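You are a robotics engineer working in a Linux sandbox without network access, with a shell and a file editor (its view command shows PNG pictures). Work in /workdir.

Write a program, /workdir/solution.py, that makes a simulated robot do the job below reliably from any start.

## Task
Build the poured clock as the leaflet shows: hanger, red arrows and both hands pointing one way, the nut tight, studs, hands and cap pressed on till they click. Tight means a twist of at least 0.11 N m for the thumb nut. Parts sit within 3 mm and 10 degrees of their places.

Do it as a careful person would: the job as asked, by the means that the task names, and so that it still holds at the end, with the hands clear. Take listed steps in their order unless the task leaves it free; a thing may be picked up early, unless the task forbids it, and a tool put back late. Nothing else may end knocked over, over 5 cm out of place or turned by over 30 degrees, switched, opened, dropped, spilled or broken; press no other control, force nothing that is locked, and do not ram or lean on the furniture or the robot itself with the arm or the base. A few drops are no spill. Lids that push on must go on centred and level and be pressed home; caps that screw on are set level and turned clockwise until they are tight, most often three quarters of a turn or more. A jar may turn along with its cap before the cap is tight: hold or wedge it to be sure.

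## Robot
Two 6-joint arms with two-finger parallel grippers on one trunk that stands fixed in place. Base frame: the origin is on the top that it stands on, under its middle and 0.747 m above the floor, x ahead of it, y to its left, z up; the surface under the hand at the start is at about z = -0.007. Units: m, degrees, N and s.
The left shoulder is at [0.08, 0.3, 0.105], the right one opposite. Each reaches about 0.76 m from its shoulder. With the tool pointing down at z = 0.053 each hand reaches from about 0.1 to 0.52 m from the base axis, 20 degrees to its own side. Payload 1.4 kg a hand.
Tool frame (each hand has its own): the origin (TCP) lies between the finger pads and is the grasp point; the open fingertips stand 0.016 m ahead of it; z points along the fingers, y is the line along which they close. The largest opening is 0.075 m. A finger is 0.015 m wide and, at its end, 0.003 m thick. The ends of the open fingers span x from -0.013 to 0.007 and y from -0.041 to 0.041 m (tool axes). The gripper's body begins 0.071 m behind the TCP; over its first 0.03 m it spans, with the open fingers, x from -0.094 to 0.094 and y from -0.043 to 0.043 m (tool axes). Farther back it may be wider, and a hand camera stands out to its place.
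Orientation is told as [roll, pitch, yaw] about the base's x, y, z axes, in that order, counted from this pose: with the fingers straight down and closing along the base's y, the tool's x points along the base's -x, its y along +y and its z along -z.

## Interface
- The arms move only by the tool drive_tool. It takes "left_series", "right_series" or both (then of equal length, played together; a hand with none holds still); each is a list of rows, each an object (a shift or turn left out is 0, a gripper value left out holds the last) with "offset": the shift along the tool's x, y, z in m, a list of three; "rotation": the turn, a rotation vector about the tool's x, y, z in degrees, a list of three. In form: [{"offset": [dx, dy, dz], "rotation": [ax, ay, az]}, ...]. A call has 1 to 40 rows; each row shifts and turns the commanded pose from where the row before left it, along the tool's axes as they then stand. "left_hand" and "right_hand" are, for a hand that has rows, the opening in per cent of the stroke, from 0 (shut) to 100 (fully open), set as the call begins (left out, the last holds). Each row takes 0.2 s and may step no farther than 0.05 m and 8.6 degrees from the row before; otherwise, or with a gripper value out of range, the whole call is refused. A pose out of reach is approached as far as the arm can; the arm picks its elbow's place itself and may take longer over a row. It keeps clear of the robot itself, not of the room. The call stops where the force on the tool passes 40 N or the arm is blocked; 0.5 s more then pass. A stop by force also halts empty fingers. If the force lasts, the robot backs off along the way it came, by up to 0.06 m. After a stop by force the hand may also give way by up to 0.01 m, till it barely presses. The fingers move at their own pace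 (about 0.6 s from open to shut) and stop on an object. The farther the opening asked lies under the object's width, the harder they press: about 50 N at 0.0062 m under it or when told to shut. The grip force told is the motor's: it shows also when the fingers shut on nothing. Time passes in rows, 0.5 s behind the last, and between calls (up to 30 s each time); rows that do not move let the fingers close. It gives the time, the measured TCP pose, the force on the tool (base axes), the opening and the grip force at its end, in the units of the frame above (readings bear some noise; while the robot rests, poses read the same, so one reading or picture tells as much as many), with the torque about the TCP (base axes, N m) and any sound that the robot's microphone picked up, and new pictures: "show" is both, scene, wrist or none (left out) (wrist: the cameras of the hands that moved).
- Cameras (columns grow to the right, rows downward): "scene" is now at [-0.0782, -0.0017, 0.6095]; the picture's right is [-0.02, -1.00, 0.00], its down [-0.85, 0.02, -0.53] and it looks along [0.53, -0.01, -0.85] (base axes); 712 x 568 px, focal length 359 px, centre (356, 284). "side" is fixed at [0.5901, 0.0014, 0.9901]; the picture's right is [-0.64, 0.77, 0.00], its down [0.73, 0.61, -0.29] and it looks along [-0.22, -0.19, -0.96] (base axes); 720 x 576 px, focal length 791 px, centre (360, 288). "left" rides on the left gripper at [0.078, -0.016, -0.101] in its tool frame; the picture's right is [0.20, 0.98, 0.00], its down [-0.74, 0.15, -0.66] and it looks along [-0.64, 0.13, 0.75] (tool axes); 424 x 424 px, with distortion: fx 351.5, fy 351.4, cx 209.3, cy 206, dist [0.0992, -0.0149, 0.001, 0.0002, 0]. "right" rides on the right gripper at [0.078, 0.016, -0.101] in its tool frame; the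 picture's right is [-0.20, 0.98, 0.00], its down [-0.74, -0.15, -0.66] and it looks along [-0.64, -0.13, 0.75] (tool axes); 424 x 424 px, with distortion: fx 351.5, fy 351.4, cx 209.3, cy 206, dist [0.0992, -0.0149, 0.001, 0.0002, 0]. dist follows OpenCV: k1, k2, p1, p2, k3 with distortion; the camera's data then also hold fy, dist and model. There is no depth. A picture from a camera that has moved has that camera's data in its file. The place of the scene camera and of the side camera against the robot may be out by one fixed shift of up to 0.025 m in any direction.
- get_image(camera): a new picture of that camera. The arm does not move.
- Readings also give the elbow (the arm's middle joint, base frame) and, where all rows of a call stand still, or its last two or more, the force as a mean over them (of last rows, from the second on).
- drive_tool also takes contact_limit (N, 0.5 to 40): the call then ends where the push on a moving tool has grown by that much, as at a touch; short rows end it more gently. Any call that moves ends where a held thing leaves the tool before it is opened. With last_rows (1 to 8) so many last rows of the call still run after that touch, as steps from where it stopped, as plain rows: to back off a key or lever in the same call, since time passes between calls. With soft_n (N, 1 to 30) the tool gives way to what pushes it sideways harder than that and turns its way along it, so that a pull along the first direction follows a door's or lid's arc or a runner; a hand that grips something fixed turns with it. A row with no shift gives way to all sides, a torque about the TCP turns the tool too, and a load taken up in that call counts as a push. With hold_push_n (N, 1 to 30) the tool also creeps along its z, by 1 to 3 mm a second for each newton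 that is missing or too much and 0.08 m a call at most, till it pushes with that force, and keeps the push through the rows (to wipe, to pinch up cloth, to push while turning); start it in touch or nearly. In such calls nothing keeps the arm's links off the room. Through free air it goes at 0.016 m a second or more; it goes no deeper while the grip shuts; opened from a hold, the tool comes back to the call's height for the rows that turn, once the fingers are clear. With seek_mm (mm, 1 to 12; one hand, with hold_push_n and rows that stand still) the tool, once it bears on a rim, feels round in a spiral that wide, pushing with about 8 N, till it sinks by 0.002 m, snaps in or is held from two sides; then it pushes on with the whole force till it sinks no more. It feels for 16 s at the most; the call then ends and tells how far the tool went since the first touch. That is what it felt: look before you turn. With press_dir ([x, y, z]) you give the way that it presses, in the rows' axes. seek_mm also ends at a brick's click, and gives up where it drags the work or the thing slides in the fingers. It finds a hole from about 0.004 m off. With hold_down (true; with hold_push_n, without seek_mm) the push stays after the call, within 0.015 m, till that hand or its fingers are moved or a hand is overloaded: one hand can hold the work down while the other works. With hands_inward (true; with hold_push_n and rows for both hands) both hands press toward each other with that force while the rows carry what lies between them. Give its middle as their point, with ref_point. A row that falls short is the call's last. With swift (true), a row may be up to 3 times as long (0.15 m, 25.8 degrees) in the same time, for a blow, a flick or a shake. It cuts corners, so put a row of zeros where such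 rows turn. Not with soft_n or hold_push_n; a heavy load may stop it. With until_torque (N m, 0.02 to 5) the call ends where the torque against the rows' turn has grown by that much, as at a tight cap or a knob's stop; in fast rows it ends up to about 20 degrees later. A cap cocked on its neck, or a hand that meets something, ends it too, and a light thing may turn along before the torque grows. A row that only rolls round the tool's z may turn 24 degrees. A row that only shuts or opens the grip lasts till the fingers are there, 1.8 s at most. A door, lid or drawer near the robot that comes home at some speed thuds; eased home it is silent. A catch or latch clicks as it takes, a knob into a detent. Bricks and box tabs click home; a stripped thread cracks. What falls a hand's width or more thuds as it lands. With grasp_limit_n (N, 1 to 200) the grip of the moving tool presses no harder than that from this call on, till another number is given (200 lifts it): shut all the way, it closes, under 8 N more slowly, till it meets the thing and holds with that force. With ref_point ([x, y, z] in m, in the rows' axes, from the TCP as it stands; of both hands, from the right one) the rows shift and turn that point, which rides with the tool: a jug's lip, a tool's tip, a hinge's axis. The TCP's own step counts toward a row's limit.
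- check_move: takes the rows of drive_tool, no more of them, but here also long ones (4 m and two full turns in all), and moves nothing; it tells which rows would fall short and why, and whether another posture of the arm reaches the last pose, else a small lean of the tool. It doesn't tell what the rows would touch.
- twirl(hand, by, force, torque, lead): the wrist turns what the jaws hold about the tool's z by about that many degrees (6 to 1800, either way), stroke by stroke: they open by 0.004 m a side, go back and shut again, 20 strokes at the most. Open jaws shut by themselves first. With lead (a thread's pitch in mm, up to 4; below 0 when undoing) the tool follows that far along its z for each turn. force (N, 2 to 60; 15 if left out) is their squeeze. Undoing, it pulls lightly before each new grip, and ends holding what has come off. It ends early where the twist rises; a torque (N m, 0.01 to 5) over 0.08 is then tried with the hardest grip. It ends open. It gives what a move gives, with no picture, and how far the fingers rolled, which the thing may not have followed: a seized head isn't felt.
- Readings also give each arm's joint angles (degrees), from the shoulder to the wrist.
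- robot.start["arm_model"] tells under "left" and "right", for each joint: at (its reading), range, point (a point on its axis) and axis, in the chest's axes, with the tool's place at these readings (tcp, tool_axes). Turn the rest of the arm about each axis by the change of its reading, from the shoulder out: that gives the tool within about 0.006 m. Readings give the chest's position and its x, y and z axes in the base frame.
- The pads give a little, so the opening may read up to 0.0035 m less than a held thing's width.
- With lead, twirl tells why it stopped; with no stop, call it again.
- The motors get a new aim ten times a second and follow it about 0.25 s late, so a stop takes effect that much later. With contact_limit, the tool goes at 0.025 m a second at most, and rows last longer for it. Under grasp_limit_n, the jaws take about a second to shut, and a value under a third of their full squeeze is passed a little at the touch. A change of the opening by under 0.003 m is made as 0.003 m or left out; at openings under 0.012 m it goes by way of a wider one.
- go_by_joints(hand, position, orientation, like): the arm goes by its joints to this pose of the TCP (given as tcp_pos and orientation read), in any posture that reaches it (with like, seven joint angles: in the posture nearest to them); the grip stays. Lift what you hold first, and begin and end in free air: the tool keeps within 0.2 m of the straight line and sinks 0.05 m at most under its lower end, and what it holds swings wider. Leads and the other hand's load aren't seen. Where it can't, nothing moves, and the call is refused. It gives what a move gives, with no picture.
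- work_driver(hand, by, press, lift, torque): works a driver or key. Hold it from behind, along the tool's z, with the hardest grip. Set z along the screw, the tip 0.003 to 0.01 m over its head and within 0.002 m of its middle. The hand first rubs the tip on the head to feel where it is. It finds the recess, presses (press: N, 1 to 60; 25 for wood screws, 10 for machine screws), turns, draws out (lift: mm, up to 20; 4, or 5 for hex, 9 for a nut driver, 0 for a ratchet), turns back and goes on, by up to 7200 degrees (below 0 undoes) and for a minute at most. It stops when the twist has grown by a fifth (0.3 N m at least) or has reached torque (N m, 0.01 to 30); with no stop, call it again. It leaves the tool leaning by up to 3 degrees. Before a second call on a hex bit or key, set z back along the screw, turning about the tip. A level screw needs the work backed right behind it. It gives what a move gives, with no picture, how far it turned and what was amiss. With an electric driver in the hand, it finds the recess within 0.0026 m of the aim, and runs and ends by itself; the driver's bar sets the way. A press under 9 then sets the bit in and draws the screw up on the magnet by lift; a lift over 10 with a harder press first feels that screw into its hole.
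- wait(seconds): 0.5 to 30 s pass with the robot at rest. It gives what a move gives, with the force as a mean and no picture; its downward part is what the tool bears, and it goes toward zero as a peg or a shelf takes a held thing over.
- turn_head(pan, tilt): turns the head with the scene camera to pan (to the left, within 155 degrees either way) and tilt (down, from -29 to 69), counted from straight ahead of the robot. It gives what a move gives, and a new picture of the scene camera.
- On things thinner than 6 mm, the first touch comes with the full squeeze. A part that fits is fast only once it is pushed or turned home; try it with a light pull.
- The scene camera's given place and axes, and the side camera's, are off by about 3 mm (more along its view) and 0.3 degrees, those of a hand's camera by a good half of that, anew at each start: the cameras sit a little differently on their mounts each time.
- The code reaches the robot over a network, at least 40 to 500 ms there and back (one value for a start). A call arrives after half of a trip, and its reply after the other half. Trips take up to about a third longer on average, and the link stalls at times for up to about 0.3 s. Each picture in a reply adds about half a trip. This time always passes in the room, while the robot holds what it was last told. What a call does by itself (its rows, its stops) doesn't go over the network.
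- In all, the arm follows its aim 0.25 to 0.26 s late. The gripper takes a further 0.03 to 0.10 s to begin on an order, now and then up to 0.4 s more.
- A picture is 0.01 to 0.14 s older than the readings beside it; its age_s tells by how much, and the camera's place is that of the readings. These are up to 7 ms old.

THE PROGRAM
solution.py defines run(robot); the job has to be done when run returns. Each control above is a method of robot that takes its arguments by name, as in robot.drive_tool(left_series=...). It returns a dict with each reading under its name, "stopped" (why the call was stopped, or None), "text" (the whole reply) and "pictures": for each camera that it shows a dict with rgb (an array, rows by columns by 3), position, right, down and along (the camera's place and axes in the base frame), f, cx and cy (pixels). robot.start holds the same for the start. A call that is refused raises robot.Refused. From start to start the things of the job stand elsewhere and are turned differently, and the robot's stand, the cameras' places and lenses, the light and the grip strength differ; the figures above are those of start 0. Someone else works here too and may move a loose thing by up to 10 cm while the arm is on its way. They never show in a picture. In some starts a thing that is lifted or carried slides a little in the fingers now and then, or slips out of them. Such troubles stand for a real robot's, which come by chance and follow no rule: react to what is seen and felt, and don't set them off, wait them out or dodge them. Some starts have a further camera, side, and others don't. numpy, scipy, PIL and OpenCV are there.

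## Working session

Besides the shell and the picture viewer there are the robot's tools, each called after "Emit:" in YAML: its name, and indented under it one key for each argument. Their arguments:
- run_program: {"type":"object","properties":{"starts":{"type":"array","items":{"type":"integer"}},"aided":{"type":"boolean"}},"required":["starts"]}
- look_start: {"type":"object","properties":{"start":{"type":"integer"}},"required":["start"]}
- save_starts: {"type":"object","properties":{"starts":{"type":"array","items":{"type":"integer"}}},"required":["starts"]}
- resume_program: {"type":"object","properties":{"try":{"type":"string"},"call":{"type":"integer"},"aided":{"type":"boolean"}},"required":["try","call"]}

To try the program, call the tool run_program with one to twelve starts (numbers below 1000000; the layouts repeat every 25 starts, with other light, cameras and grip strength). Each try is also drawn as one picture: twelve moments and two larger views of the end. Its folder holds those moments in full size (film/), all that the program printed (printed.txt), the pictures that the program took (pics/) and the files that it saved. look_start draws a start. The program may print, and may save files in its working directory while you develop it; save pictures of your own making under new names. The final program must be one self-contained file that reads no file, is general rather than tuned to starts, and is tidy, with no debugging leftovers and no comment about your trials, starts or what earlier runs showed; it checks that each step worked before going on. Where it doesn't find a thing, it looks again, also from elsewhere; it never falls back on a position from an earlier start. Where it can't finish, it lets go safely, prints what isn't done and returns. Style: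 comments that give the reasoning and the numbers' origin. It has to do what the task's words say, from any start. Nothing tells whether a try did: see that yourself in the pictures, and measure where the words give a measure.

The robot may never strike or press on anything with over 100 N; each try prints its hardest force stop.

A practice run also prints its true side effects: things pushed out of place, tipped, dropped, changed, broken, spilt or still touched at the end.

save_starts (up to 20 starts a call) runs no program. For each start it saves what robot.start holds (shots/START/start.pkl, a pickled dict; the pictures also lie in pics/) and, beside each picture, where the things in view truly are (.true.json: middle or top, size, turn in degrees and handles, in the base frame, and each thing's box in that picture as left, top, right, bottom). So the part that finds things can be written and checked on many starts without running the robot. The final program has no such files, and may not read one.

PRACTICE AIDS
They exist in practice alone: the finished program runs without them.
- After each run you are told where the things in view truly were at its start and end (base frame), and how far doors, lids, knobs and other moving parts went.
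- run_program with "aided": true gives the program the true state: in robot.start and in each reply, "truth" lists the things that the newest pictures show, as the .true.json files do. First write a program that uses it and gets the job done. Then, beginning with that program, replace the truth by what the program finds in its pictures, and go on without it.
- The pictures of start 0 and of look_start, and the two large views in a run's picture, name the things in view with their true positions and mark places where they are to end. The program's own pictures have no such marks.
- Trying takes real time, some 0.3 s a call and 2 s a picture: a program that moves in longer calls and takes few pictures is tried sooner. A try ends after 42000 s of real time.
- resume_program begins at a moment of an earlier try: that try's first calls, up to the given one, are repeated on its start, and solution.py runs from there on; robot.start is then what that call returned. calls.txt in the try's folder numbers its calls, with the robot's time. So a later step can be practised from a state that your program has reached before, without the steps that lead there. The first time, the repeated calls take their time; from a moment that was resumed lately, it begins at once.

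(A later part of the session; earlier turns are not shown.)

```bash
cd /workdir; cat src/h_search.py src/k_job.py
```

```text
# ------------------------------------------------------------------ finding the kit

BIG = ("holder", "board", "dial", "movement")       # the head camera can make these out
PANS = (0, 40, -40)                                 # together these views take in the table


class Finder(Mover):
    def __init__(self, robot):
        super().__init__(robot)
        self.kit = {name: self.new(name) for name in SHAPES if name != "stud"}
        self.studs = [self.new("stud") for _ in range(4)]
        for name, (x, y, angle) in ON_BOARD.items():
            self.kit[name].put(self.kit["board"], shift(x, y, 18) @ turn(Z, angle),
                               doubt(0.6, 0.15, 0.3, 1))
        self.specks = []                # places where a small part may be: odds against, name, point
        self.tried = []                 # and the places that have been looked at for nothing
        self.failed = []                # arms and tool poses with which taking the part went wrong
        self.done = []                  # the parts that are in their places
        self.unsure = False             # something went wrong, so things may have moved

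    def calibrate_camera(self, arm, picture):
        """The fingers' outline tells how the camera sits on the gripper."""
        fingers = Thing(self.belief, "fingers", finger_outline(arm.opening))
        fingers.put(arm, np.eye(4), doubt(0.05, 0.05))
        log_picture(self, picture)  #dev
        picture.clear[:] = 1
        return self.fit(picture, fingers)

    def head_picture(self, pan, tilt=52):
        self.head.loosen(doubt(0, 0, 0.05, 0.03))
        return self.picture(None, self.robot.turn_head(pan=pan, tilt=tilt)["pictures"]["scene"])

    def look(self, arm):
        """A hand's camera sees the dial that it holds edge on, so the head looks too."""
        seen = set()
        if arm.held is self.kit["dial"]:
            x, y, _ = arm.held.middle
            pan, tilt = np.arctan2([y, 570], [x + 80, np.hypot(x + 80, y)]) / DEG
            seen = self.observe(self.head_picture(5 * round(pan / 5), min(5 * round(tilt / 5), 65)), BIG[:3])
        return seen | super().look(arm)

    def survey(self):
        """Finds everything. Both hands look at the big things, which calibrates the arms."""
        for arm in self.arms:
            self.calibrate_camera(arm, self.picture(arm, self.robot.start["pictures"][arm.name]))
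            arm.drive(self.route(arm, PARKED, STROKE)[0], 24)
            self.calibrate_camera(arm, self.picture(arm))
        pictures = [self.head_picture(pan) for pan in PANS]
        big, sure = [self.kit[name] for name in BIG], set()
        for picture, thing in itertools.product(pictures, big + [self.kit["leaflet"]]):
            if not thing.parent:
                self.find(picture, thing)
        self.note_walls(pictures)
        for arm, (thing, roll) in itertools.product(self.arms, zip(big, (0, 50, -50, 0))):
            if thing.parent and (norm(thing.pose[:2, 3] - arm.axis) < 620 or thing is big[0]):
                seen = self.view(thing.pose[:3, 3], 270, roll=roll, arms=[arm])
                sure |= {other for other in big if other in seen and self.read_arrow(self.last, other)}
        for thing in big:
            if thing not in sure:
                self.locate(thing)
        self.note_walls(pictures)       # again, as the head camera's shift is known by now
        self.note_puck()
        for picture, knob in itertools.product(pictures, (self.studs[0], self.kit["cap"])):
            self.note_specks(picture, knob)
        log("specks", [(round(a, 1), b, c.round()) for a, b, c in self.specks])  #dev
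        for knob in self.studs + [self.kit["cap"]]:
            with contextlib.suppress(Trouble):      # it is looked for again when it is needed
                self.locate(knob)
        log_truth(*big)  #dev

    def note_puck(self):
        """The dial lies on a puck, which it hides."""
        self.kit["puck"].put(self.kit["dial"], shift(z=-35), doubt(2))
        self.kit["puck"].hand_over(self.table)

    def confirm(self, thing, arm=None):
        """Whether a close view, first from where that arm is, shows the thing in its place."""
        for slant in (None, 35, 55)[0 if arm else 1:]:
            seen = (self.view(thing.middle, 270 if thing.name in BIG else 175, slant) if slant
                    else self.look(arm))
            if thing in seen and self.read_arrow(self.last, thing):
                return True
        return False

    def lookouts(self, near):
        """Pictures from ever farther afield: round a point, by the head, all over the table."""
        views = [(near, distance, 30) for distance in (230, 400) if near is not None] + [None]
        views += [(thing.middle * (1 + 60 / norm(thing.middle)), 250, 20)       # hidden from the head
                  for thing in self.placed() if thing.name in BIG and thing.root is thing]
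        for reach, angles in ((150, (-90, -45, 0, 45, 90)), (480, (-45, 0, 45, 90))):
            views += [([*arm.axis + reach * turn(Z, arm.side * angle * DEG)[:2, X], 0], 400, 30, 0, [arm])
                      for arm in self.arms for angle in angles]
        for view in views:
            if view is None:
                for arm in self.arms:
                    self.park(arm)
                yield from map(self.head_picture, PANS)
            else:
                self.view(*view)
                if self.last:
                    yield self.last

    def locate(self, thing):
        """Makes sure of where a thing is: someone may have moved it, or it may have fallen."""
        if thing.root is not thing:
            self.locate(thing.root)
        may_topple = thing.name in KNOBS and thing.root is not self.kit["holder"]
        if thing.parent and not may_topple and self.confirm(thing):
            return
        near, thing.parent = thing.middle if thing.parent else None, None
        if near is not None:
            self.specks, self.tried = [(0, thing.name, near)] * may_topple, []
        if self.try_specks(thing):
            return
        for picture in self.lookouts(near):
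            if thing.name not in BIG:
                self.note_specks(picture, thing)
                if self.try_specks(thing):
                    return
            elif self.find(picture, thing) and self.confirm(thing):
                if thing.name == "dial":
                    self.note_puck()
                log_truth(thing)  #dev
                return
            thing.parent = None
        raise Trouble(f"the {thing.name} is nowhere to be seen")

    def find_specks(self, picture, thing):
        """Patches of a small part's colour and size that nothing known accounts for: the odds
        against each, and its place."""
        relief, view, placed = self.relief(), inv(picture.camera.pose), self.placed()
        known = np.concatenate([apply(pose, other.shape.spots[
            (other.shape.spots[:, 3] == thing.shape.spots[0, 3]) & (other.shape.spots[:, 4] > 0), :3])
            for other, pose in placed.items()])
        known = picture.project(apply(view, known))
        robot = self.robot_shape()
        for hull in self.arm_hulls(self.arms[0])[:3] + self.arm_hulls(self.arms[1])[:3]:
            robot.solid(hull)
        blockers = [(robot, np.eye(4))] + [(other.shape, pose) for other, pose in placed.items()
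                                           if other.name == "leaflet"]
        for pixel, area in zip(*picture.patches(thing)):
            ray = picture.on_level(np.tile(pixel, (23, 1)), self.table.pose[Z, 3] + np.c_[52:6:-2])
            # It may lie on anything that the ray passes closely over, or on the table behind.
            ground = relief.height(ray, 0)
            likely = np.diff(ray[:, Z] - 9.1 < ground, prepend=0) > 0
            likely[-1] = ground[-1] < self.table.pose[Z, 3] + 1
            for point in ray[likely]:
                scale = picture.focal[0] / apply(view, point[None])[0, Z]
                size = area / scale ** 2 / ConvexHull(thing.shape.corners[:, :2]).volume / 1.27
                if (0.08 < size < 3.5 and norm(point) < 1100
                        and (norm(known - pixel, axis=1) > 6 * scale + 3).all()
                        and not hidden(point[None], picture.camera.pose[:3, 3], blockers)):
                    yield abs(np.log(size)) + min((point - ray[-1])[Z] / 16, 1), point

    def note_specks(self, picture, thing):
        for odds, point in self.find_specks(picture, thing):
            odds += 1.5 * sum(norm(point - place) < 14 for place in self.tried)
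            if odds < 3.3:
                self.specks.append((odds, thing.name, point))

    def try_specks(self, thing):
        """Looks at the likeliest places. A drop of paint can pass for a knob from one side,
        and a knob on its side for an upright one, so a second look from elsewhere decides."""
        for _ in range(10):
            specks = [speck for speck in self.specks if speck[1] == thing.name]
            if not specks:
                break
            point = min(specks, key=lambda speck: speck[0])[2]
            self.specks = [speck for speck in self.specks
                           if speck[1] != thing.name or norm(speck[2] - point) > 14]
            self.view(point, 170, 25)
            specks = [(odds + norm(place - point) / 10, place)
                      for odds, place in (self.find_specks(self.last, thing) if self.last else [])
                      if norm(place - point) < 25 and odds < 2]
            if specks:
                favours = self.identify(thing, min(specks, key=lambda speck: speck[0])[1])
                if thing.parent:
                    point, thing.parent = thing.middle, None
                    self.view(point, 140, 65, 60)
                    if self.last:
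                        self.identify(thing, point, favours)
            if thing.parent:
                log_truth(thing)  #dev
                return True
            self.tried.append(point)
        return False

    def tell_ends(self, knob):
        """Only from its side can one see which way round a knob lies."""
        point, axis, parent = knob.middle, knob.pose[:3, Z], knob.parent
        local, knob.parent = knob.within(parent), None
        self.view(point, 150, 25, across=axis)
        if self.last:
            self.identify(knob, point)
        if not knob.parent:
            knob.put(parent, local, doubt(1.5, 0.15, 0.3, 10, local))
        log_truth(knob)  #dev

    def identify(self, thing, point, favours=0.0):
        """Places the thing if the newest picture shows it in line with the point, lying in any
        way. Gives how much worse than the best each of the ways fits."""
        pixel = self.last.project(apply(inv(self.last.camera.pose), point[None]))
        (parent, z), choices = self.support(point, thing), []
        for lying in resting_poses(thing):
            middle = apply(lying, thing.shape.middle[None])[0]
            place = upright(inv(parent.pose) @ shift(*self.last.on_level(pixel, z + middle[Z])[0, :2], z))
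            any_way = thing.name in ROUND and abs(lying[Z, Z]) > 0.5
            sigmas = doubt(np.ptp(thing.shape.corners[:, Y]) / 7, 0.15, 0.3, 0 if any_way else 15, lying)
            choices += [(parent, place @ turn(Z, angle * DEG) @ shift(*-middle[:2]) @ lying, sigmas)
                        for angle in range(0, 360, 360 if any_way else 30)]
        # Seen end on, a lying knob looks like one that stands, as most do.
        standing = np.r_[0.12, np.zeros(len(choices) - 2), 0.08] if thing.name in KNOBS else 0
        merits = self.try_poses(self.last, thing, choices, favours + standing)
        if merits.max() < (1.6 if thing.name in KNOBS else 1.05):
            thing.parent = None
        return np.maximum(merits - merits.max(), -0.3)

    def support(self, point, without):
        """What a small thing at this place lies on, and the height of that."""
        best = self.table, self.table.pose[Z, 3]
        for thing, pose in self.placed().items():
            if thing.name in BIG + ("puck",) and thing is not without and thing.rests_on(self.table):
                for planes, corners in thing.shape.solids:
                    top = corners[:, Z].max()
                    inside = planes @ [*apply(inv(pose), point[None])[0, :2], top - 1, 1]
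                    wide = np.ptp(corners[:, :2], axis=0).min() > 20
                    if wide and inside.max() < 0 and pose[Z, 3] + top > best[1]:
                        best = thing, pose[Z, 3] + top
        return best
# ------------------------------------------------------------------ the job

class Job(Handler):
    def is_home(self, part):
        """Whether the part sits in its seat, within about half of what the task allows."""
        for seat in self.seats(part):
            error = inv(seat.local) @ part.within(seat.parent)
            if part.name == "thumb nut":            # anywhere on the thread
                error[Z, 3] = max(error[Z, 3], 0)
            if (norm(error[:3, 3]) < 2 and tilt_of(error) < 6 * DEG and part.parent is seat.parent
                    and (part.name in ROUND + ("dial",) or abs(yaw_of(error)) < 4 * DEG)):
                return True
        return False

    def carry(self, part, regrasp):
        """Brings the part to its seat, or one station nearer to it. With regrasp, a part that
        is in a hand already is set down first."""
        seats = self.seats(part)
        if isinstance(part.parent, Arm):
            arm, stations = part.parent, seats
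        else:
            if abs(part.pose[Z, Z]) < 0.5:
                self.tell_ends(part)
            stations, cost, arm, grip = self.plan(part, seats)
            if cost == np.inf:
                raise Trouble(f"no hand can take the {part.name}")
            self.failed.append((arm, part.pose @ grip))
            (self.take_dial if part.name == "dial" else self.take)(part, arm, grip)
            self.failed.clear()
            regrasp = part.name != "dial" and abs(grip[Z, Y]) > ASKEW
            log_truth(part), checkpoint(self, "held " + part.name)  #dev
        if regrasp:
            stations = self.plan(part, seats, detour=True)[0][len(seats):]
        station, local = self.choose_place(arm, stations)
        if not station:
            station, local = self.choose_place(arm, self.plan(part, seats, detour=True)[0])
        self.put(arm, station, local)
        if station.is_seat and part.name in PRESSED and part not in self.done:
            self.press_again(part, station)
        log_truth(part), checkpoint(self, "put " + part.name)  #dev

    def press_again(self, part, seat):
        """The grip in which the part came was too slanted or too deep to press it home."""
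        _, cost, arm, grip = self.plan(part, [seat])
        if cost < np.inf:
            self.grasp(part, arm, raised(grip, 0.7))
            arm.clicked = False
            self.press(arm)
        if part not in self.done:
            raise Trouble(f"the {part.name} did not click")
        self.let_go(arm, seat)

    def withdraw(self):
        """Gets the hands out of whatever they were doing."""
        for arm in self.arms:
            if arm.held and not self.holds(arm, arm.held):
                print(f"the {arm.held.name} has left the fingers")
                part, arm.held = arm.held, None
                parent, z = self.support(part.pose[:3, 3], part)
                pose = upright(part.pose)
                pose[Z, 3] = z
                part.put(parent, inv(parent.pose) @ pose, doubt(6, 0.3, 0.5, 10))
            if not self.is_parked(arm):
                with contextlib.suppress(Stopped):
                    if not arm.held:
                        arm.set_opening(arm.opening + 12)
                        if abs(arm.pose[Z, Y]) > 0.7 and norm(self.kit["dial"].middle - arm.pose[:3, 3]) < 100:
                            self.back_out(arm)
                    self.rise(arm, 35)
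                    arm.resync()

    def mount(self, part):
        troubles = 0
        for _ in range(14):
            try:
                if self.unsure:
                    self.withdraw()
                    self.locate(self.kit["holder"])
                    if not isinstance(part.parent, Arm) and part not in self.done:
                        self.locate(part)
                    self.unsure = False
                if part in self.done:
                    return
                if part.name in PRESSED or not self.is_home(part):
                    self.carry(part, regrasp=troubles % 3 == 2)
                    continue
                if part.name == "dial":
                    self.align_dial(-2 * DEG)
                elif part.name == "thumb nut":
                    self.tighten()
                self.done.append(part)
            except FAULTS as trouble:
                print(trouble)
                if not isinstance(trouble, Trouble): log(traceback.format_exc())  #dev
                log("TROUBLE", trouble)  #dev
                self.unsure, troubles = True, troubles + 1
                checkpoint(self, "trouble")  #dev
                if troubles > 6:
                    break
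                if troubles > DEV.patience: break  #dev
        raise Trouble(f"the {part.name} could not be put in its place")

    def clear_hands(self):
        """Sets down what a hand still holds, and takes both hands out of the way."""
        for arm in self.arms:
            with contextlib.suppress(*FAULTS):
                self.withdraw()
                if part := arm.held:
                    self.put(arm, *self.choose_place(arm, self.rests(part, self.seats(part)[0])))
            with contextlib.suppress(*FAULTS):
                if arm.held:
                    self.withdraw()
                    self.lay_aside(arm)
            with contextlib.suppress(*FAULTS):
                self.park(arm)

    def build(self):
        parts = [thing for name in SEATS for thing in self.things if thing.name == name]
        try:
            if self.kit["holder"].parent: self.survey = int  #dev
            self.survey()
            checkpoint(self, "surveyed")  #dev
            for part in parts:
                if part.name == DEV.until: break  #dev
                self.unsure |= not part.parent
                self.mount(part)
        except FAULTS as trouble:
            if not isinstance(trouble, Trouble): log(traceback.format_exc())  #dev
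            print(f"Stopping: {trouble}.")
        self.clear_hands()
        left = [part.name for part in parts if part not in self.done]
        print("Not done: " + ", ".join(left) if left else "The clock is built.")


def run(robot):
    Job(robot).build()
```

```bash
cd /workdir; cat src/j_handling.py
```

```text
# ------------------------------------------------------------------ taking and setting down

GRASP_TOLERANCE = (1.5, 1.5, 1.2)       # about the scatter with which the soft joints come to rest
PUSHES = (2, 8, 14, 20, 25, 29, 32)     # N; push fits take 5 to about 25
MOST_WRIST_TORQUE = 4500                # N mm; it winds the soft wrist up by 26 degrees
# The heights over their seats at which the small parts can catch.
LEDGES = {name: [top - SEATS[name][0] for _, top in SHAFT] for name in ON_BOARD} | {"stud": [4.4]}
TIGHT = 0.16                            # N m; the task asks for 0.11


class Handler(Planner):
    def above(self, arm, tool, height):
        """The tool raised. At the end of the arm's reach it also comes nearer, close to the
        robot it goes ahead, and failing that it rises less."""
        inward = (arm.axis - tool[:2, 3]) / norm(arm.axis - tool[:2, 3])
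        drifts = [*np.outer([0, 0.15, 0.3, 0.6], inward), (0.4, 0), (0.9, 0), -0.9 * inward]
        for share, drift in itertools.product((1, 0.7, 0.4), drifts):
            pose = shift(*np.multiply([*drift, share], height)) @ tool
            joints = arm.joints_at(pose)
            if (joint_room(joints) > DEG and self.walls.crowding(arm, pose[None], 0) < BLOCKED
                    and arm.allows(joints[None])):
                return pose
        return raised(tool, 10)

    def rise(self, arm, straight, more=22):
        clear = self.above(arm, arm.pose, straight + 4)
        arm.follow([*between(arm.pose, clear, 6), *between(clear, self.above(arm, clear, more), 9)],
                   False)

    def expect(self, arm, *things):
        """Looks, and makes sure of these things or of something that lies on them."""
        seen = self.look(arm)
        for thing in things:
            if not any(other is thing or other.rests_on(thing) for other in seen):
                raise Trouble(f"the {thing.name} is not seen where it should be")

    def close_in(self, arm, goal, tolerance):
        """Moves and looks until the tool is within the tolerance of goal(). The joints stick
        and slip, so each try is a new draw; the tolerance widens a little with each."""
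        for attempt in range(7):
            arm.move(goal())
            self.look(arm)
            miss = goal()[:3, 3] - arm.pose[:3, 3]
            log("   miss", miss)  #dev
            if (abs(miss) < np.multiply(tolerance, 1 + 0.12 * attempt)).all():
                return
        if norm(miss) > 4:
            raise Trouble(f"the {arm.name} hand does not get to where it is sent")

    @staticmethod
    def holds(arm, part):
        """The pads give, so the opening reads up to 3.5 mm under the width."""
        return -4.2 < arm.opening - HOLDS[part.name][0] < 2.5

    def shut(self, arm, part, force=200):
        arm.set_opening(0, grasp_limit_n=15 if part.name == "rubber washer" else force)
        if arm.opening > HOLDS[part.name][0]:
            arm.set_opening(0)
        if not self.holds(arm, part):
            raise Trouble(f"the fingers did not close on the {part.name}")

    def grasp(self, part, arm, grip):
        top, gap = self.station_of(part).top, gap_for(part.name)
        self.travel(arm, self.above(arm, part.pose @ grip, max(30, top + 12)), gap + 8)
        self.expect(arm, part.parent if top > 7 else part)      # on the shaft, it stays put
        arm.move(raised(part.pose @ grip, 10), opening=gap)
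        self.look(arm)
        self.close_in(arm, lambda: part.pose @ grip, GRASP_TOLERANCE)
        if rolled := abs(grip[Z, Y]) > ASKEW:       # any higher, and the upper finger would miss
            arm.follow([raised(part.pose @ grip, -3.5)], False)
        self.shut(arm, part, 15 if rolled else 200)
        if part.root is not part:
            part.root.loosen(doubt(0.3, 0, 0, 0.2))
        # The closing pads push the part to their middle and turn its faces along theirs,
        # unless it jams askew, which keeps them farther apart.
        local = part.within(arm)
        across, middle = local[Y, :3], np.array([*grip[:2, 3] * (part.name == "hanger"),
                                                 max(0, HOLDS[part.name][1])])
        face = np.round(across) if part.name in ("movement", "hanger") else across * [1, 1, 0]
        if arm.opening > HOLDS[part.name][0] - 0.4:
            face = across
        part.hand_over(arm, shift(*middle - across * (local @ [*middle, 1])[Y])
                       @ twist([0, 0, 0, *np.cross(face / norm(face), across)]) @ shift(*-middle))
        part.loosen(doubt(0.4, 0.25, 1, 1))
        arm.held = part

    def take(self, part, arm, grip):
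        top = self.station_of(part).top
        self.grasp(part, arm, grip)
        self.rise(arm, top)
        self.look(arm)
        log("   in hand", untwist(grip @ part.within(arm)) * [1, 1, 1, 57, 57, 57])  #dev

    @staticmethod
    def rocking(dial):
        """The dial's rim is taken with the hand pitched, and the closing fingers rock it up
        over the puck's far edge, 113 mm away. Gives the shift with which the hand follows."""
        normal = dial[:3, Z]
        sine = norm(normal[:2])
        return 113 * np.r_[normal[:2] / sine * (1 - normal[Z]), sine] - RIM_DROP * normal

    def take_dial(self, dial, arm, grip):
        self.travel(arm, dial.pose @ grip @ shift(z=-RIM_WAY), gap_for("dial"))
        self.expect(arm, dial)
        self.close_in(arm, lambda: dial.pose @ grip @ shift(z=10 - RIM_WAY), 2)
        self.close_in(arm, lambda: dial.pose @ grip, 1.8)
        normal = grip[:3, Y] * np.sign(grip[Z, Y])
        ahead = turn(Z, np.arctan2(normal[Y], normal[X]))
        dial.put(arm, inv(grip) @ ahead @ rim_tip(np.arccos(normal[Z])) @ inv(ahead), doubt(3, 0.7, 1, 2.5))
        arm.held = dial
        half = shift(*self.rocking(dial.pose) / 2)
        start = arm.pose
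        arm.move(half @ start, 10, opening=14)
        arm.move(half @ half @ start, 10, opening=0, grasp_limit_n=200)     # before it can slide off
        self.shut(arm, dial)
        self.kit["puck"].loosen(doubt(2))
        self.rise(arm, 0)
        self.look(arm)

    def lower(self, arm, station, place):
        """Feeds the held part down to place(). The holes have tenths of a millimetre to spare,
        less than the arm can aim; so a part that catches is eased in, or lifted and set again."""
        part, bias = arm.held, np.zeros(3)

        def tool(height):
            return shift(*bias) @ raised(place(), height) @ inv(part.within(arm))

        def offset():
            self.look(arm)
            log("   off", (part.pose - place())[:3, 3])  #dev
            return (part.pose - place())[:3, 3]

        self.close_in(arm, lambda: tool(station.top + 5), (1.2, 1.2, 2.5))
        off, caught = (part.pose - place())[:3, 3], False
        for _ in range(16):
            target = max(station.aim, off[Z] - (6 if caught else 9))
            heights = np.arange(target, max(off[Z], target + 1) + 4 * caught, 2.5)[::-1]
            if caught:
                heights = [off[Z] + 5] * 2 + [*heights]
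            arm.follow([tool(height) for height in heights], False)
            off = offset()
            bias = np.clip(bias - 0.3 * off * [1, 1, 0], -2.5, 2.5)
            caught, ledge = off[Z] > target + 3, off[Z]
            # If it looks centred, the error lies along the line of sight.
            sight = (part.pose - arm.camera.pose)[:3, 3]
            ways = [sight, -sight] if norm(off[:2]) < 0.8 else [-off, off] if norm(off[:2]) < 2 else [-off]
            for way in ways:
                if caught and off[Z] > station.end and not arm.clicked:
                    self.ease_in(arm, np.arctan2(way[Y], way[X]))
                    log("   off ~")  #dev
                    off = offset()
                    caught = off[Z] > ledge - 1.5
            if off[Z] <= station.end and target < station.aim + 2 or arm.clicked:
                if norm(off[:2]) > (4 if part.name in KNOBS + ("movement",) else 8):
                    raise Trouble(f"the {part.name} went down beside its place")
                return
            # A picture tells little of a small part's distance; the edge that it rests on does.
            miss = min(np.subtract(LEDGES.get(part.name, [99]), off[Z]), key=abs)
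            if caught and station.is_seat and abs(miss) < 2.8:
                part.hand_over(arm, inv(part.pose) @ shift(*miss * sight[Z] * sight / (sight @ sight)) @ part.pose)
                log("   off ledge", round(miss, 1))  #dev
        raise Trouble(f"the {part.name} does not go into its place")

    def set_down(self, arm, local):
        """Lowers the held part until the table holds the arm back; a picture of the bare top
        does not tell its height."""
        part = arm.held

        def tool(height):
            return raised(self.table.pose @ local, height) @ inv(part.within(arm))

        self.close_in(arm, lambda: tool(8), 3)
        for height in range(1, -16, -3):
            arm.follow([tool(height)], False)
            if arm.pose[Z, 3] > tool(height)[Z, 3] + 4:
                pose, slopes = part.seen_from(self.table)
                log("   touch", round(pose[Z, 3] - local[Z, 3], 1))  #dev
                self.belief.update(pose[Z:3, :3] @ slopes[:3], (local - pose)[Z:3, 3])
                return arm.follow([raised(arm.pose, -1.5)], False)
        raise Trouble(f"the {part.name} does not meet the table")

    def lay_aside(self, arm):
        """Lays the held part on a clear spot, just as it hangs from the fingers. These point
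        down, or for the dial nearly ahead."""
        part, spot = arm.held, self.free_spots(arm.held)[2 + (arm.side < 0)]
        tool = DOWN
        if part.name == "dial":
            tool = leaning(0, 65 * DEG) @ turn(Z, np.pi / 2 * np.sign(part.within(arm)[Y, Z]))
        lowest = apply(tool, np.r_[arm.load, finger_points(arm.opening) + [0, 0, 2]])[:, Z].min()
        middle = apply(tool, arm.load).mean(0)
        tool = self.table.pose @ shift(*spot - middle[:2], -lowest) @ tool
        self.travel(arm, raised(tool, 30))
        self.set_down(arm, inv(self.table.pose) @ tool @ part.within(arm))
        arm.held = None
        part.hand_over(self.table)
        arm.set_opening(gap_for(part.name))
        self.rise(arm, 30)

    @staticmethod
    def ease_in(arm, heading):
        """Slides a part over the edge it has caught on, tipped so that one side dips in and
        stops it at the right place, and levels it there. A peg dips its front, a ring its back."""
        part = arm.held
        if part.name == "movement":             # corner first
            corner = yaw_of(part.pose) + np.pi / 4
            heading = corner + np.pi / 2 * round((heading - corner) / (np.pi / 2))
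        ahead, across = turn(Z, heading)[:3, :2].T
        tip = (4 if part.name in ("movement", "stud") else -4) * DEG
        force, tipped, twisted = np.array([[0, 0.7, 1.4, 1.8, 1.8, 1.4, 1.2, 1.2, 1.2, 1.2, 0.5, 0],
                                           [0.6, 1, 1, 1, 1, 0.5, 0, 0, 0, 0, 0, 0],
                                           [0, 0, 0, 0, 0, 2, 2, 0.7, -0.7, -2, 0, 0]])[..., None]
        arm.push(part.pose[:3, 3], force * ahead - [0, 0, 4], tipped * tip * across + twisted * [0, 0, DEG])

    def press(self, arm):
        """Pushes the held part down with a slight wobble, ever harder, until it clicks."""
        wobble = 1.2 * DEG * np.array([[1, 0, 0], [0, 1, 0], [-1, 0, 0], [0, -1, 0], [0, 0, 0]])
        point, start, force = arm.held.pose[:3, 3], arm.joints, 2
        # The studs' holes lie outside the holder's posts, so the clock would tip. A push toward
        # the middle sets the movement against the far bracket, where friction then locks it.
        inward = 3.5 / 60 * (self.kit["dial"].pose[:3, 3] - point) * [1, 1, 0]
        lever = norm((link_poses(arm.side, start)[3][:3, 3] - point)[:2])
        for harder in PUSHES:
            if not arm.clicked and harder * lever < MOST_WRIST_TORQUE:
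                forces = inward - np.outer(np.linspace(force, harder, 5), [0, 0, 1])
                arm.push(point, forces, wobble, start)
                force = harder
        log("   press", force, arm.clicked, round(lever))  #dev
        arm.push(point, np.outer(np.linspace(force, 0, 5), [0, 0, -1]), start=start)
        if arm.clicked:
            self.done.append(arm.held)

    def put(self, arm, station, local):
        part = arm.held
        if not station:
            self.lay_aside(arm)
            raise Trouble(f"the {part.name} suits no place as it was held")
        if part.name == "dial" and not station.is_seat:
            local = shift(*self.rocking(local)) @ local

        def place():
            return station.parent.pose @ local

        self.travel(arm, self.above(arm, raised(place(), station.top + 6) @ inv(part.within(arm)), 14))
        self.expect(arm, *[] if station.parent is self.table else [station.parent.root])
        arm.clicked = False
        if station.parent is self.table and part.name != "dial":
            self.set_down(arm, local)
        else:
            self.lower(arm, station, place)
        if station.is_seat and part.name in PRESSED:
            self.press(arm)
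        self.let_go(arm, station)

    def let_go(self, arm, station):
        part, arm.held = arm.held, None
        part.hand_over(station.parent)
        if part.name != "dial":
            arm.set_opening(gap_for(part.name) + 2)
            self.rise(arm, station.top, 28)
        else:
            if station.is_seat:
                arm.set_opening(29)     # the lower finger just clears the holder's posts
            else:
                half, start = shift(*self.rocking(part.pose) / -2), arm.pose
                arm.move(half @ start, 8, free=False)
                arm.move(half @ half @ start, 8, free=False, opening=14)
                arm.set_opening(gap_for("dial"))
            self.back_out(arm)
            self.rise(arm, 0, 50)
        self.settle(part, station, arm)

    @staticmethod
    def back_out(arm):
        """Draws the lower finger from under the dial; if it rose, it would lever the clock up."""
        arm.move(shift(*-RIM_WAY * arm.pose[:2, Z] / norm(arm.pose[:2, Z]), -1) @ arm.pose, 6, free=False)

    def settle(self, part, station, arm):
        """Finds where a part that was let go of has come to rest: in place, or caught over it."""
        spin = turn(Z, yaw_of(inv(station.local) @ part.local @ inv(station.lying)))
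        yaw = 0 if part.name in ROUND and station.is_seat else 3
        caught = station.parent, part.local, doubt(1, 2, 3, yaw)
        part.put(station.parent, station.local @ spin @ station.lying,
                 doubt(0.35 if station.top else 2, 0.3, 0.3, yaw, station.lying))
        part.root.loosen(doubt(0.3, 0, 0, 0.2, part.root.local))
        if station.is_seat and part.name.endswith("washer"):
            self.look(arm)              # it was seen going down round the shaft, and can't leave it
        elif part.name in KNOBS and not station.is_seat:
            self.locate(part)
        elif not self.confirm(part, arm):
            if not (self.last and self.try_poses(self.last, part, [caught])[0] > 0):
                raise Trouble(f"the {part.name} is not seen where it was set down")

    def strokes(self, point, opening, without):
        """The arm that can turn farthest about the vertical through a point, and its tool's
        poses about that point, counter-clockwise and 8 degrees apart."""
        best = 0, None, None
        for arm in self.arms:
            relief = self.relief(arm, without)
            for lean in (0, 10, -10, 20, 30, 40):
                tools = turn(Z, np.arange(0, 720, 8) * DEG) @ pinch(1.5, lean * DEG)
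                cost = self.awkwardness(arm, relief, shift(*point) @ tools, opening, 8)
                ends = np.flatnonzero(np.isinf(cost))
                for first, last in zip(ends + 1, ends[1:]):
                    merit = (1 / (1 + 0.1 * cost[first:last])).sum()
                    if last - first > 3 and merit > best[0]:
                        best = merit, arm, tools[first:last]
        if not best[0]:
            raise Trouble("no hand can turn there")
        return best[1:]

    def align_dial(self, least):
        """Turns the loose dial on the shaft with the open fingertips, unless its arrow is
        between that angle and 6 degrees counter-clockwise of the movement's. Gives the angle."""
        dial, movement = self.kit["dial"], self.kit["movement"]
        for attempt in range(4):
            angle = yaw_of(dial.within(movement))
            log("   spin", round(angle / DEG, 1)), log_truth(dial)  #dev
            if least < angle < 6 * DEG:
                break
            arm, tools = self.strokes(raised(dial.pose, 5)[:3, 3], 72, [dial])
            span = 8 * DEG * (len(tools) - 2)
            # The fingers slip a little, so each try goes farther.
            swing = np.clip(2 * DEG - angle - np.sign(angle) * (1 + 2 * attempt) * DEG, -span, span)
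            first = turn(Z, -swing / 2) @ tools[len(tools) // 2]

            def tool(height=5):
                return shift(*raised(dial.pose, 5 + height)[:3, 3]) @ first

            self.travel(arm, self.above(arm, tool(0), 45), 72)
            self.expect(arm, dial)
            self.close_in(arm, tool, (1.5, 1.5, 2.5))
            arm.move(tool(-3), 3)
            top, force = raised(dial.pose, 5)[:3, 3], [0, 0, -7]
            arm.push(top, np.outer([0.5, 1, 1], force))         # now both fingers bear
            angles = np.r_[np.linspace(0, swing, 3 + int(abs(swing) / (6 * DEG))), [swing] * 3]
            shares = [1] * (len(angles) - 2) + [0.5, 0]
            arm.push(top, np.outer(shares, force), np.outer(angles, [0, 0, 1]))
            dial.hand_over(dial.parent, turn(Z, 0.7 * swing))
            dial.loosen(doubt(yaw=5))
            self.rise(arm, 30)
            if not self.confirm(dial):
                raise Trouble("the dial's arrow is not seen")
        if abs(angle := yaw_of(dial.within(movement))) > 7 * DEG:
            raise Trouble("the dial does not follow the fingers")
        return angle

    def tighten(self):
        """Screws the nut down in strokes about the true vertical, until two strokes in a row
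        end on its torque. It has 6 mm to go with a pitch of 1 mm."""
        nut, movement, dial = (self.kit[name] for name in ("thumb nut", "movement", "dial"))
        gap = gap_for(nut.name)
        arm, tools = self.strokes(raised(movement.pose, NUT_DOWN + 3.5)[:3, 3], gap, [nut])
        turned, stops, back, limit = 0, 0, None, -4.5 * DEG

        def grips(height):
            return shift(*raised(nut.pose, 3.5 + height)[:3, 3]) @ tools

        while turned < 12 * 360:
            if back is None:
                self.travel(arm, self.above(arm, grips(0)[-1], 35), gap)
            else:
                arm.follow([*between(arm.pose, grips(6)[back]), *grips(6)[back:]], False)
            self.expect(arm, movement.root)
            drift, height = yaw_of(dial.within(movement)), nut.within(movement)[Z, 3] - NUT_DOWN
            log("   stroke", turned, stops, f"height {height:.1f} drift {drift / DEG:.1f}"), log_truth(nut, dial)  #dev
            if stops >= 2 and height < 1.5:
                return self.rise(arm, 30)
            if drift < limit and not stops and height > 0.5:    # the loose dial creeps along
                self.rise(arm, 30)
                limit = min(limit, self.align_dial(-2 * DEG) - DEG)
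                turned, back = turned + 200, None
                continue
            self.close_in(arm, lambda: grips(0)[-1], (1.5, 1.5, 1.5))
            self.shut(arm, nut, 7)      # slowly: a jerk would turn the movement under the dial
            arm.drive([arm.aim], 0, grasp_limit_n=200)
            # A light push starts the thread; near the end short rows keep the stop gentle.
            way = grips(-4 if height > 4.5 else -2.5)[::-1]
            if height < 1.5:
                way = np.concatenate([between(*ends, turn_step=4.5 * DEG) for ends in zip(way, way[1:])])
            try:
                arm.follow(way, False, until_torque=TIGHT)
                stops = 0
            except Stopped as stop:
                stops += "torque" in str(stop)
            arm.set_opening(gap)
            back = norm(tools[:, :3, :3] - arm.pose[:3, :3], axis=(1, 2)).argmin()
            angle = 8 * (len(tools) - 1 - back)
            turned += max(angle, 100)
            nut.hand_over(movement, shift(z=-np.clip(height, 0, angle / 360)))
            nut.loosen(doubt(0.05, 0.3))
            dial.loosen(doubt(0.1, 0, 0, 1))
            movement.loosen(doubt(0.3, 0, 0, 0.3))
        raise Trouble("the thumb nut does not get tight")
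```

```bash
cd /workdir; cat src/i_planning.py
```

```text
# ------------------------------------------------------------------ choosing grips

# For each part: its width between the pads, and the height on it at which it is held.
HOLDS = {"movement": (56, 10.5), "hanger": (22, -1.2), "rubber washer": (24, -0.3),
         "dial": (5, 2.5), "steel washer": (20, -1), "thumb nut": (22.5, 3), "stud": (12, 11),
         "hour hand": (15, 4.8), "minute hand": (15, 4.8), "cap": (12, 6)}
TURNS = turn(Z, np.arange(0, 360, 10) * DEG)
REGRASP = 4                             # the cost of setting a part down to take it anew
ASKEW = np.sin(11 * DEG)                # pads that slant more don't square a part up
RIM_WAY = 38                            # the fingers come at the dial's rim from this far
RIM_DROP = 9.5                          # and this far over it, to keep the lower one off the table


def gap_for(name):
    """The opening with which the fingers go round a part."""
    return HOLDS[name][0] + (27 if name == "dial" else 11)


def pinch(height, leans):
    """Tool poses that have a point of the z axis 3.5 mm inside the fingers' lowest corner."""
    point = np.zeros(np.shape(leans) + (6,))
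    point[..., X], point[..., Z] = np.clip(1.5 + 3 * np.sin(2 * leans), -0.5, 4), FINGER[0, 0] - 3.5
    tools = leaning(0, leans) @ twist(-point)
    tools[..., Z, 3] += height + 2 * np.cos(leans)
    return tools


def grips(name):
    """Tool poses in a part's axes, and their costs when turned about its axis by TURNS."""
    if name == "dial":
        # It is wider than the stroke, so it is pinched at its rim with the hand on its side.
        skews, sides = grid((-20, 0, 20, 35), (-1, 1)).T
        tools = (shift(-68, 0, 2.5) @ leaning(-skews * sides * DEG, np.pi / 2)
                 @ turn(Z, sides * np.pi / 2))
        return tools, np.outer(((skews - 4) / 25) ** 2, np.ones(len(TURNS)))
    tools = pinch(HOLDS[name][1], np.r_[-40:40:4, 40:66:2] * DEG)
    ways = np.zeros(len(TURNS))
    if name in KNOBS:
        # One that has fallen over is taken and set down with the hand leaning opposite ways.
        # The fingertips' corners then have to stay within both its side and its end.
        leans = np.outer([-1, 1], np.r_[42:66:3, 70:125:10, 129:151:3, 165]).ravel() * DEG
        over = leaning(0, leans)
        corners = apply(over, np.array([[-4, 0, 16.5], [7, 0, 16.5]]))
        over[:, X, 3] = np.sign(leans) * (5.2 - abs(corners[..., X]).max(1))
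        over[:, Z, 3] = np.where(abs(leans) < 95 * DEG, HOLDS[name][1] - 4.5 - corners[..., Z].min(1),
                                 SHAPES[name].corners[:, Z].max() - 1 - corners[..., Z].max(1))
        return np.r_[tools, over], np.repeat([0, 2], [len(tools), len(over)])[:, None] + ways
    if name == "movement":
        ways[np.arange(len(TURNS)) % 9 > 0] = np.inf
    elif name == "hanger":              # by its edges, beside the hole or clear of the movement
        ways[1:] = np.inf
        places = [shift(y=y) @ TURNS[way] for y in (4, 41) for way in (9, 27)]
        return (np.concatenate([place @ tools for place in places]),
                np.repeat([0, 0, 1.5, 1.5], len(tools))[:, None] + ways)
    elif name.endswith("hand"):         # one finger would stand over the blade
        ways = 1.2 * (abs(TURNS[:, 0, 0]) > 0.6)
    return tools, np.tile(ways, (len(tools), 1))


def rim_tip(angle):
    return shift(-75) @ turn(Y, angle) @ shift(75, 0, RIM_DROP)


def attitudes(name, taking):
    """How a grip may be tipped against a part that lies free, with the costs."""
    if name == "dial":                  # so steep that the gripper's body clears the table
        return [(rim_tip(angle), (2 * angle) ** 4) for angle in DEG * np.arange(13, 36, 3)]
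    options, middle = [(np.eye(4), 0)], HOLDS[name][1]
    if taking and middle < 3.5:         # off its pedestal, the fingers can't reach below it
        options.append((shift(z=3.5 - middle), 14 if middle < -0.5 else 6))
    if taking and name in PRESSED + ("thumb nut",):
        # Rolled, the hand reaches farther, but may have to take the part anew.
        options += [(shift(z=middle + (angle / 32) ** 2) @ turn(X, angle * DEG) @ shift(z=-middle),
                     3 + (angle / 12) ** 2 + REGRASP * (abs(angle) > 8))
                    for angle in np.r_[-44:-7:6, 8:45:6]]
    return options


def on_blade(part, tools):
    """Whether an open finger would stand on the blade of a clock hand."""
    if not part.name.endswith("hand"):
        return False
    x, y, z = np.moveaxis(apply(tools, finger_points(gap_for(part.name))[:24]), -1, 0)
    return ((abs(x) < 8) & (y > 6) & (z < 1.8)).any(-1)


def topples(lying):
    """A knob that is to lie on its side may be let go of on its edge; it settles by itself."""
    return [(inv(lying) @ shift(z=6 + abs(angle) / 10) @ turn(Y, angle * DEG) @ shift(z=-6) @ lying,
             abs(angle) / 12) for angle in range(-24, 25, 12)]


class Station:
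    """A place where a part is taken up or set down, turned by any of TURNS. The part has to
    go straight up or down below the height top, and is let go of under the height end;
    the hand makes for the height aim."""

    def __init__(self, parent, local, tips, top=0.0, end=1.2, aim=-2.0, lying=np.eye(4)):
        self.parent, self.local, self.lying = parent, local, lying
        self.top, self.end, self.aim = top, end, aim
        self.tips, self.tip_costs = (np.array(each) for each in zip(*tips))
        self.poses = local @ TURNS @ lying
        # The hand's heading for [way of the grip, turn of the part].
        steps = np.arange(len(TURNS))
        self.heading = (steps[:, None] * (lying[Z, Z] > 0.5) + steps) % len(TURNS)
        self.barred = np.zeros(len(TURNS))          # inf where the part can't lie so
        self.onward = np.zeros(len(TURNS))          # the cost of the rest of its way
        self.is_seat = False


class Planner(Finder):
    def awkwardness(self, arm, relief, tools, gap, lift, spare=3 * DEG):
        """Cost of working at these tool poses and up to lift over them; inf if impossible."""
        flat = tools.reshape(-1, 4, 4)
        cost = np.full(len(flat), np.inf)
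        # Where the camera or the gripper's back would be under the table, nothing else counts.
        backs = apply(flat, np.array([[100, 0, -90], [-93, 0, -71]]))[..., Z].min(1)
        some = np.flatnonzero(backs > self.table.pose[Z, 3])
        joints = arm.joints_at(np.array([flat[some], raised(flat[some], lift)]))
        room = np.minimum(joint_room(joints), np.nan_to_num(joints[..., 2]) - STRAIGHT).min(0)
        fine = room > spare
        if fine.any():
            flat, joints, room = flat[some[fine]], joints[0, fine], room[fine]
            crowding = relief.crowding(arm, flat, gap)
            cost[some[fine]] = (np.where(crowding >= BLOCKED, np.inf, 0.7 * crowding)
                                + 4 * np.exp((STRAIGHT - joints[:, 2]) / (16 * DEG))
                                + 2 * np.exp(-room / (5 * DEG)) + 0.1 * (joints[:, 4:] ** 2).sum(1)
                                + 2 * (1 + flat[:, Z, Z]))
        return cost.reshape(tools.shape[:-2])

    def station_costs(self, arm, relief, part, station, tools, spare=3 * DEG):
        """Costs of the grips at a station as [grip, heading, tip]."""
        low = (station.end if station.top else 0) + 2.5 * (part is arm.held)
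        tools = raised(station.parent.pose @ station.poses[:, None] @ station.tips
                       @ tools[:, None, None], low)
        gap = gap_for(part.name)
        cost = self.awkwardness(arm, relief, tools, gap, station.top + 10 - low, spare)
        if part.name == "dial":
            cost = np.maximum(cost, self.awkwardness(arm, relief, tools @ shift(z=-RIM_WAY),
                                                     gap, 20, spare))
        return cost + station.tip_costs

    def station_of(self, part):
        """Where the part is now."""
        top = 50 if part.name == "dial" else 0 if part.root is part else 7
        on_movement = part.within(self.kit["movement"])[:3, 3]
        if part.name != "movement" and norm(on_movement[:2]) < 6:
            top = SHAFT[-1][1] - on_movement[Z]
        return Station(part, np.eye(4), attitudes(part.name, True), top, 0)

    def free_spots(self, part):
        """Clear places on the table: between the arms, and in easy reach of each."""
        relief, floor = self.relief(self.arms[0], [part]), self.table.pose[Z, 3]
        room = Relief.CELL * cv2.distanceTransform(np.uint8(relief.heights[0] < floor + 1),
                                                   cv2.DIST_L2, 5)[::5, ::5]
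        points = Relief.ORIGIN + 5 * Relief.CELL * np.argwhere(room >= 0)
        room = room.ravel() - norm(part.shape.corners[:, :2], axis=1).max()
        merit, spots = np.where(room > 15, np.minimum(room, 80), -np.inf), []
        for wish in [(280, 0)] * 2 + [(330, 330), (330, -330)] * 2:
            best = np.argmax(merit - 0.25 * norm(points - wish, axis=1))
            spots.append(points[best])
            merit[norm(points - points[best], axis=1) < 110] = -np.inf
        return spots

    def rests(self, part, seat):
        """Where the part can be set down on its way, to be taken with another grip or hand."""
        tips = attitudes(part.name, False)
        if part.name == "dial":
            return [Station(self.table, raised(self.kit["puck"].within(self.table), 35), tips, 0, 3)]
        if part.name == "hanger":       # it can't be taken off the table, and won't lie on a post
            rest = Station(seat.parent, seat.local, tips, seat.top, seat.end, seat.aim)
            rest.barred[abs(TURNS[:, 0, :2]).max(1) < 0.9] = np.inf
            return [rest]
        if part.name.endswith("washer"):
            return [Station(self.kit["board"], shift(*ON_BOARD[part.name][:2], 18), tips, 7, 3, 0)]
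        ways = resting_poses(part)[:1 if tilt_of(part.pose) < 0.7 and part.root.parent is self.table else 2]
        ways = [(ways[0], tips)] + [(lying, topples(lying)) for way in ways[1:]
                                    for lying in (way, way @ turn(Z, np.pi))]
        return [Station(self.table, shift(*spot), tips, lying=lying)
                for spot in self.free_spots(part) for lying, tips in ways]

    def plan(self, part, seats, detour=False):
        """The stations on the part's way with their onward costs, by value iteration, and
        the best first grip as its cost, its arm and its pose in the part's axes."""
        tools, own = grips(part.name)
        reliefs = [self.relief(arm, [part]) for arm in self.arms]

        def costs(station):             # [arm, grip, heading, tip]
            return np.array([self.station_costs(arm, relief, part, station, tools)
                             for arm, relief in zip(self.arms, reliefs)])

        def carried():                  # [arm, grip, way]
            return own + np.min([(table + station.onward).min(-1)
                                 for station, table in tables.items()], 0)

        here = self.station_of(part)
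        poses = TURNS[:, None] @ here.tips @ tools[:, None, None]
        first = costs(here) + np.where(on_blade(part, poses), np.inf, 0)
        tables = {seat: costs(seat).min(-1)[..., seat.heading] for seat in seats}
        if detour or (first + carried()[..., None]).min() > first.min() + REGRASP + 4:
            rests = self.rests(part, seats[0])
            for rest in rests:
                rest.onward[:] = np.inf
                tables[rest] = costs(rest).min(-1)[..., rest.heading]
            for _ in range(3):
                onward = REGRASP + carried()[..., None]
                for rest in rests:
                    rest.onward = rest.barred + (tables[rest] + onward).min((0, 1, 2))
        total = first + carried()[..., None]

        def likeness(pose):
            return np.exp(-(norm(poses[..., :3, :3] - pose[:3, :3], axis=(3, 4)) / 0.4) ** 2)

        for arm, tool in self.failed:
            total[self.arms.index(arm)] += 3 * likeness(inv(part.pose) @ tool)
        for tries in range(200):        # near the robot, its own check has the last word
            side, grip, way, tip = np.unravel_index(total.argmin(), total.shape)
            arm, pose = self.arms[side], poses[grip, way, tip]
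            if total.min() == np.inf or isinstance(part.parent, Arm):
                break
            self.make_way_for(arm)
            around = [shift(*step) for step in circle(12 if tries < 20 else 4, corners=4)] + [shift(z=11)]
            before = shift(z=-RIM_WAY * (part.name == "dial"))
            if arm.allows(arm.joints_at(np.r_[[part.pose @ pose @ before], around @ part.pose @ pose])):
                break
            if arm.opening > gap_for(part.name) + 4:    # the check goes by the present opening
                arm.set_opening(gap_for(part.name))
                continue
            total[side] += likeness(pose)
            total[side, grip, way, tip] = np.inf
        if total.min() == np.inf and len(tables) == len(seats):
            return self.plan(part, seats, detour=True)
        log("plan", part.name, self.arms[side].name, "lean", round(tilt_of(tools[grip] @ DOWN) / DEG), "way", way, "tip", tip, "cost", total.min().round(1), "pick", first.min().round(1), len(tables), "stations")  #dev
        return list(tables), total.min(), arm, pose

    def choose_place(self, arm, stations):
        """The best station for the held part as it truly sits in the fingers, and the pose
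        in the axes of the station's parent to which it is brought."""
        part = arm.held
        grip, relief = inv(part.within(arm)), self.relief(arm)
        ahead = -grip[:2, 3] if part.name == "dial" else [grip[Y, Y], -grip[X, Y]]
        way = round(np.arctan2(ahead[Y], ahead[X]) / (10 * DEG)) % len(TURNS)
        askew = part.name != "dial" and abs(grip[Z, Y]) > ASKEW
        best = np.inf, None, None
        for station in stations:
            if askew and station.is_seat:
                continue
            heading = station.heading[way]
            cost = station.onward[:, None] + self.station_costs(
                arm, relief, part, station, (TURNS[-way] @ grip)[None], 0.3 * DEG)[0, heading]
            step, tip = np.unravel_index(cost.argmin(), cost.shape)
            if cost.min() < best[0]:
                best = (cost.min(), station,
                        station.poses[heading[step]] @ station.tips[tip] @ TURNS[-way])
        return best[1:]

    def seats(self, part):
        """Where the part belongs; a stud may go into any free hole."""
        z, *heights = SEATS[part.name]
        level = [(turn(Y, 10 * DEG * (part.name == "dial")), 0)]    # as tipped as its hole allows
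        if part.name == "movement":
            seats = [Station(self.kit["holder"], shift(z=z), level, 6.2, *heights)]
        elif part.name == "stud":
            holes = [TURNS[k] @ shift(0, 60, z) for k in (0, 9, 18, 27)]
            taken = [stud.local[:2, 3] for stud in self.studs if stud in self.done]
            seats = [Station(self.kit["dial"], hole, level, 4.6, *heights) for hole in holes
                     if all(norm(hole[:2, 3] - other) > 10 for other in taken)]
        else:
            # Screwing the nut down drags these two clockwise by a few degrees.
            ahead = turn(Z, {"hanger": 2, "dial": 2.5}.get(part.name, 0) * DEG)
            seats = [Station(self.kit["movement"], shift(z=z) @ ahead, level, SHAFT[-1][1] - z, *heights)]
        for seat in seats:
            seat.is_seat = True
            seat.onward[1:] = 0 if part.name in ROUND else np.inf
        return seats
```

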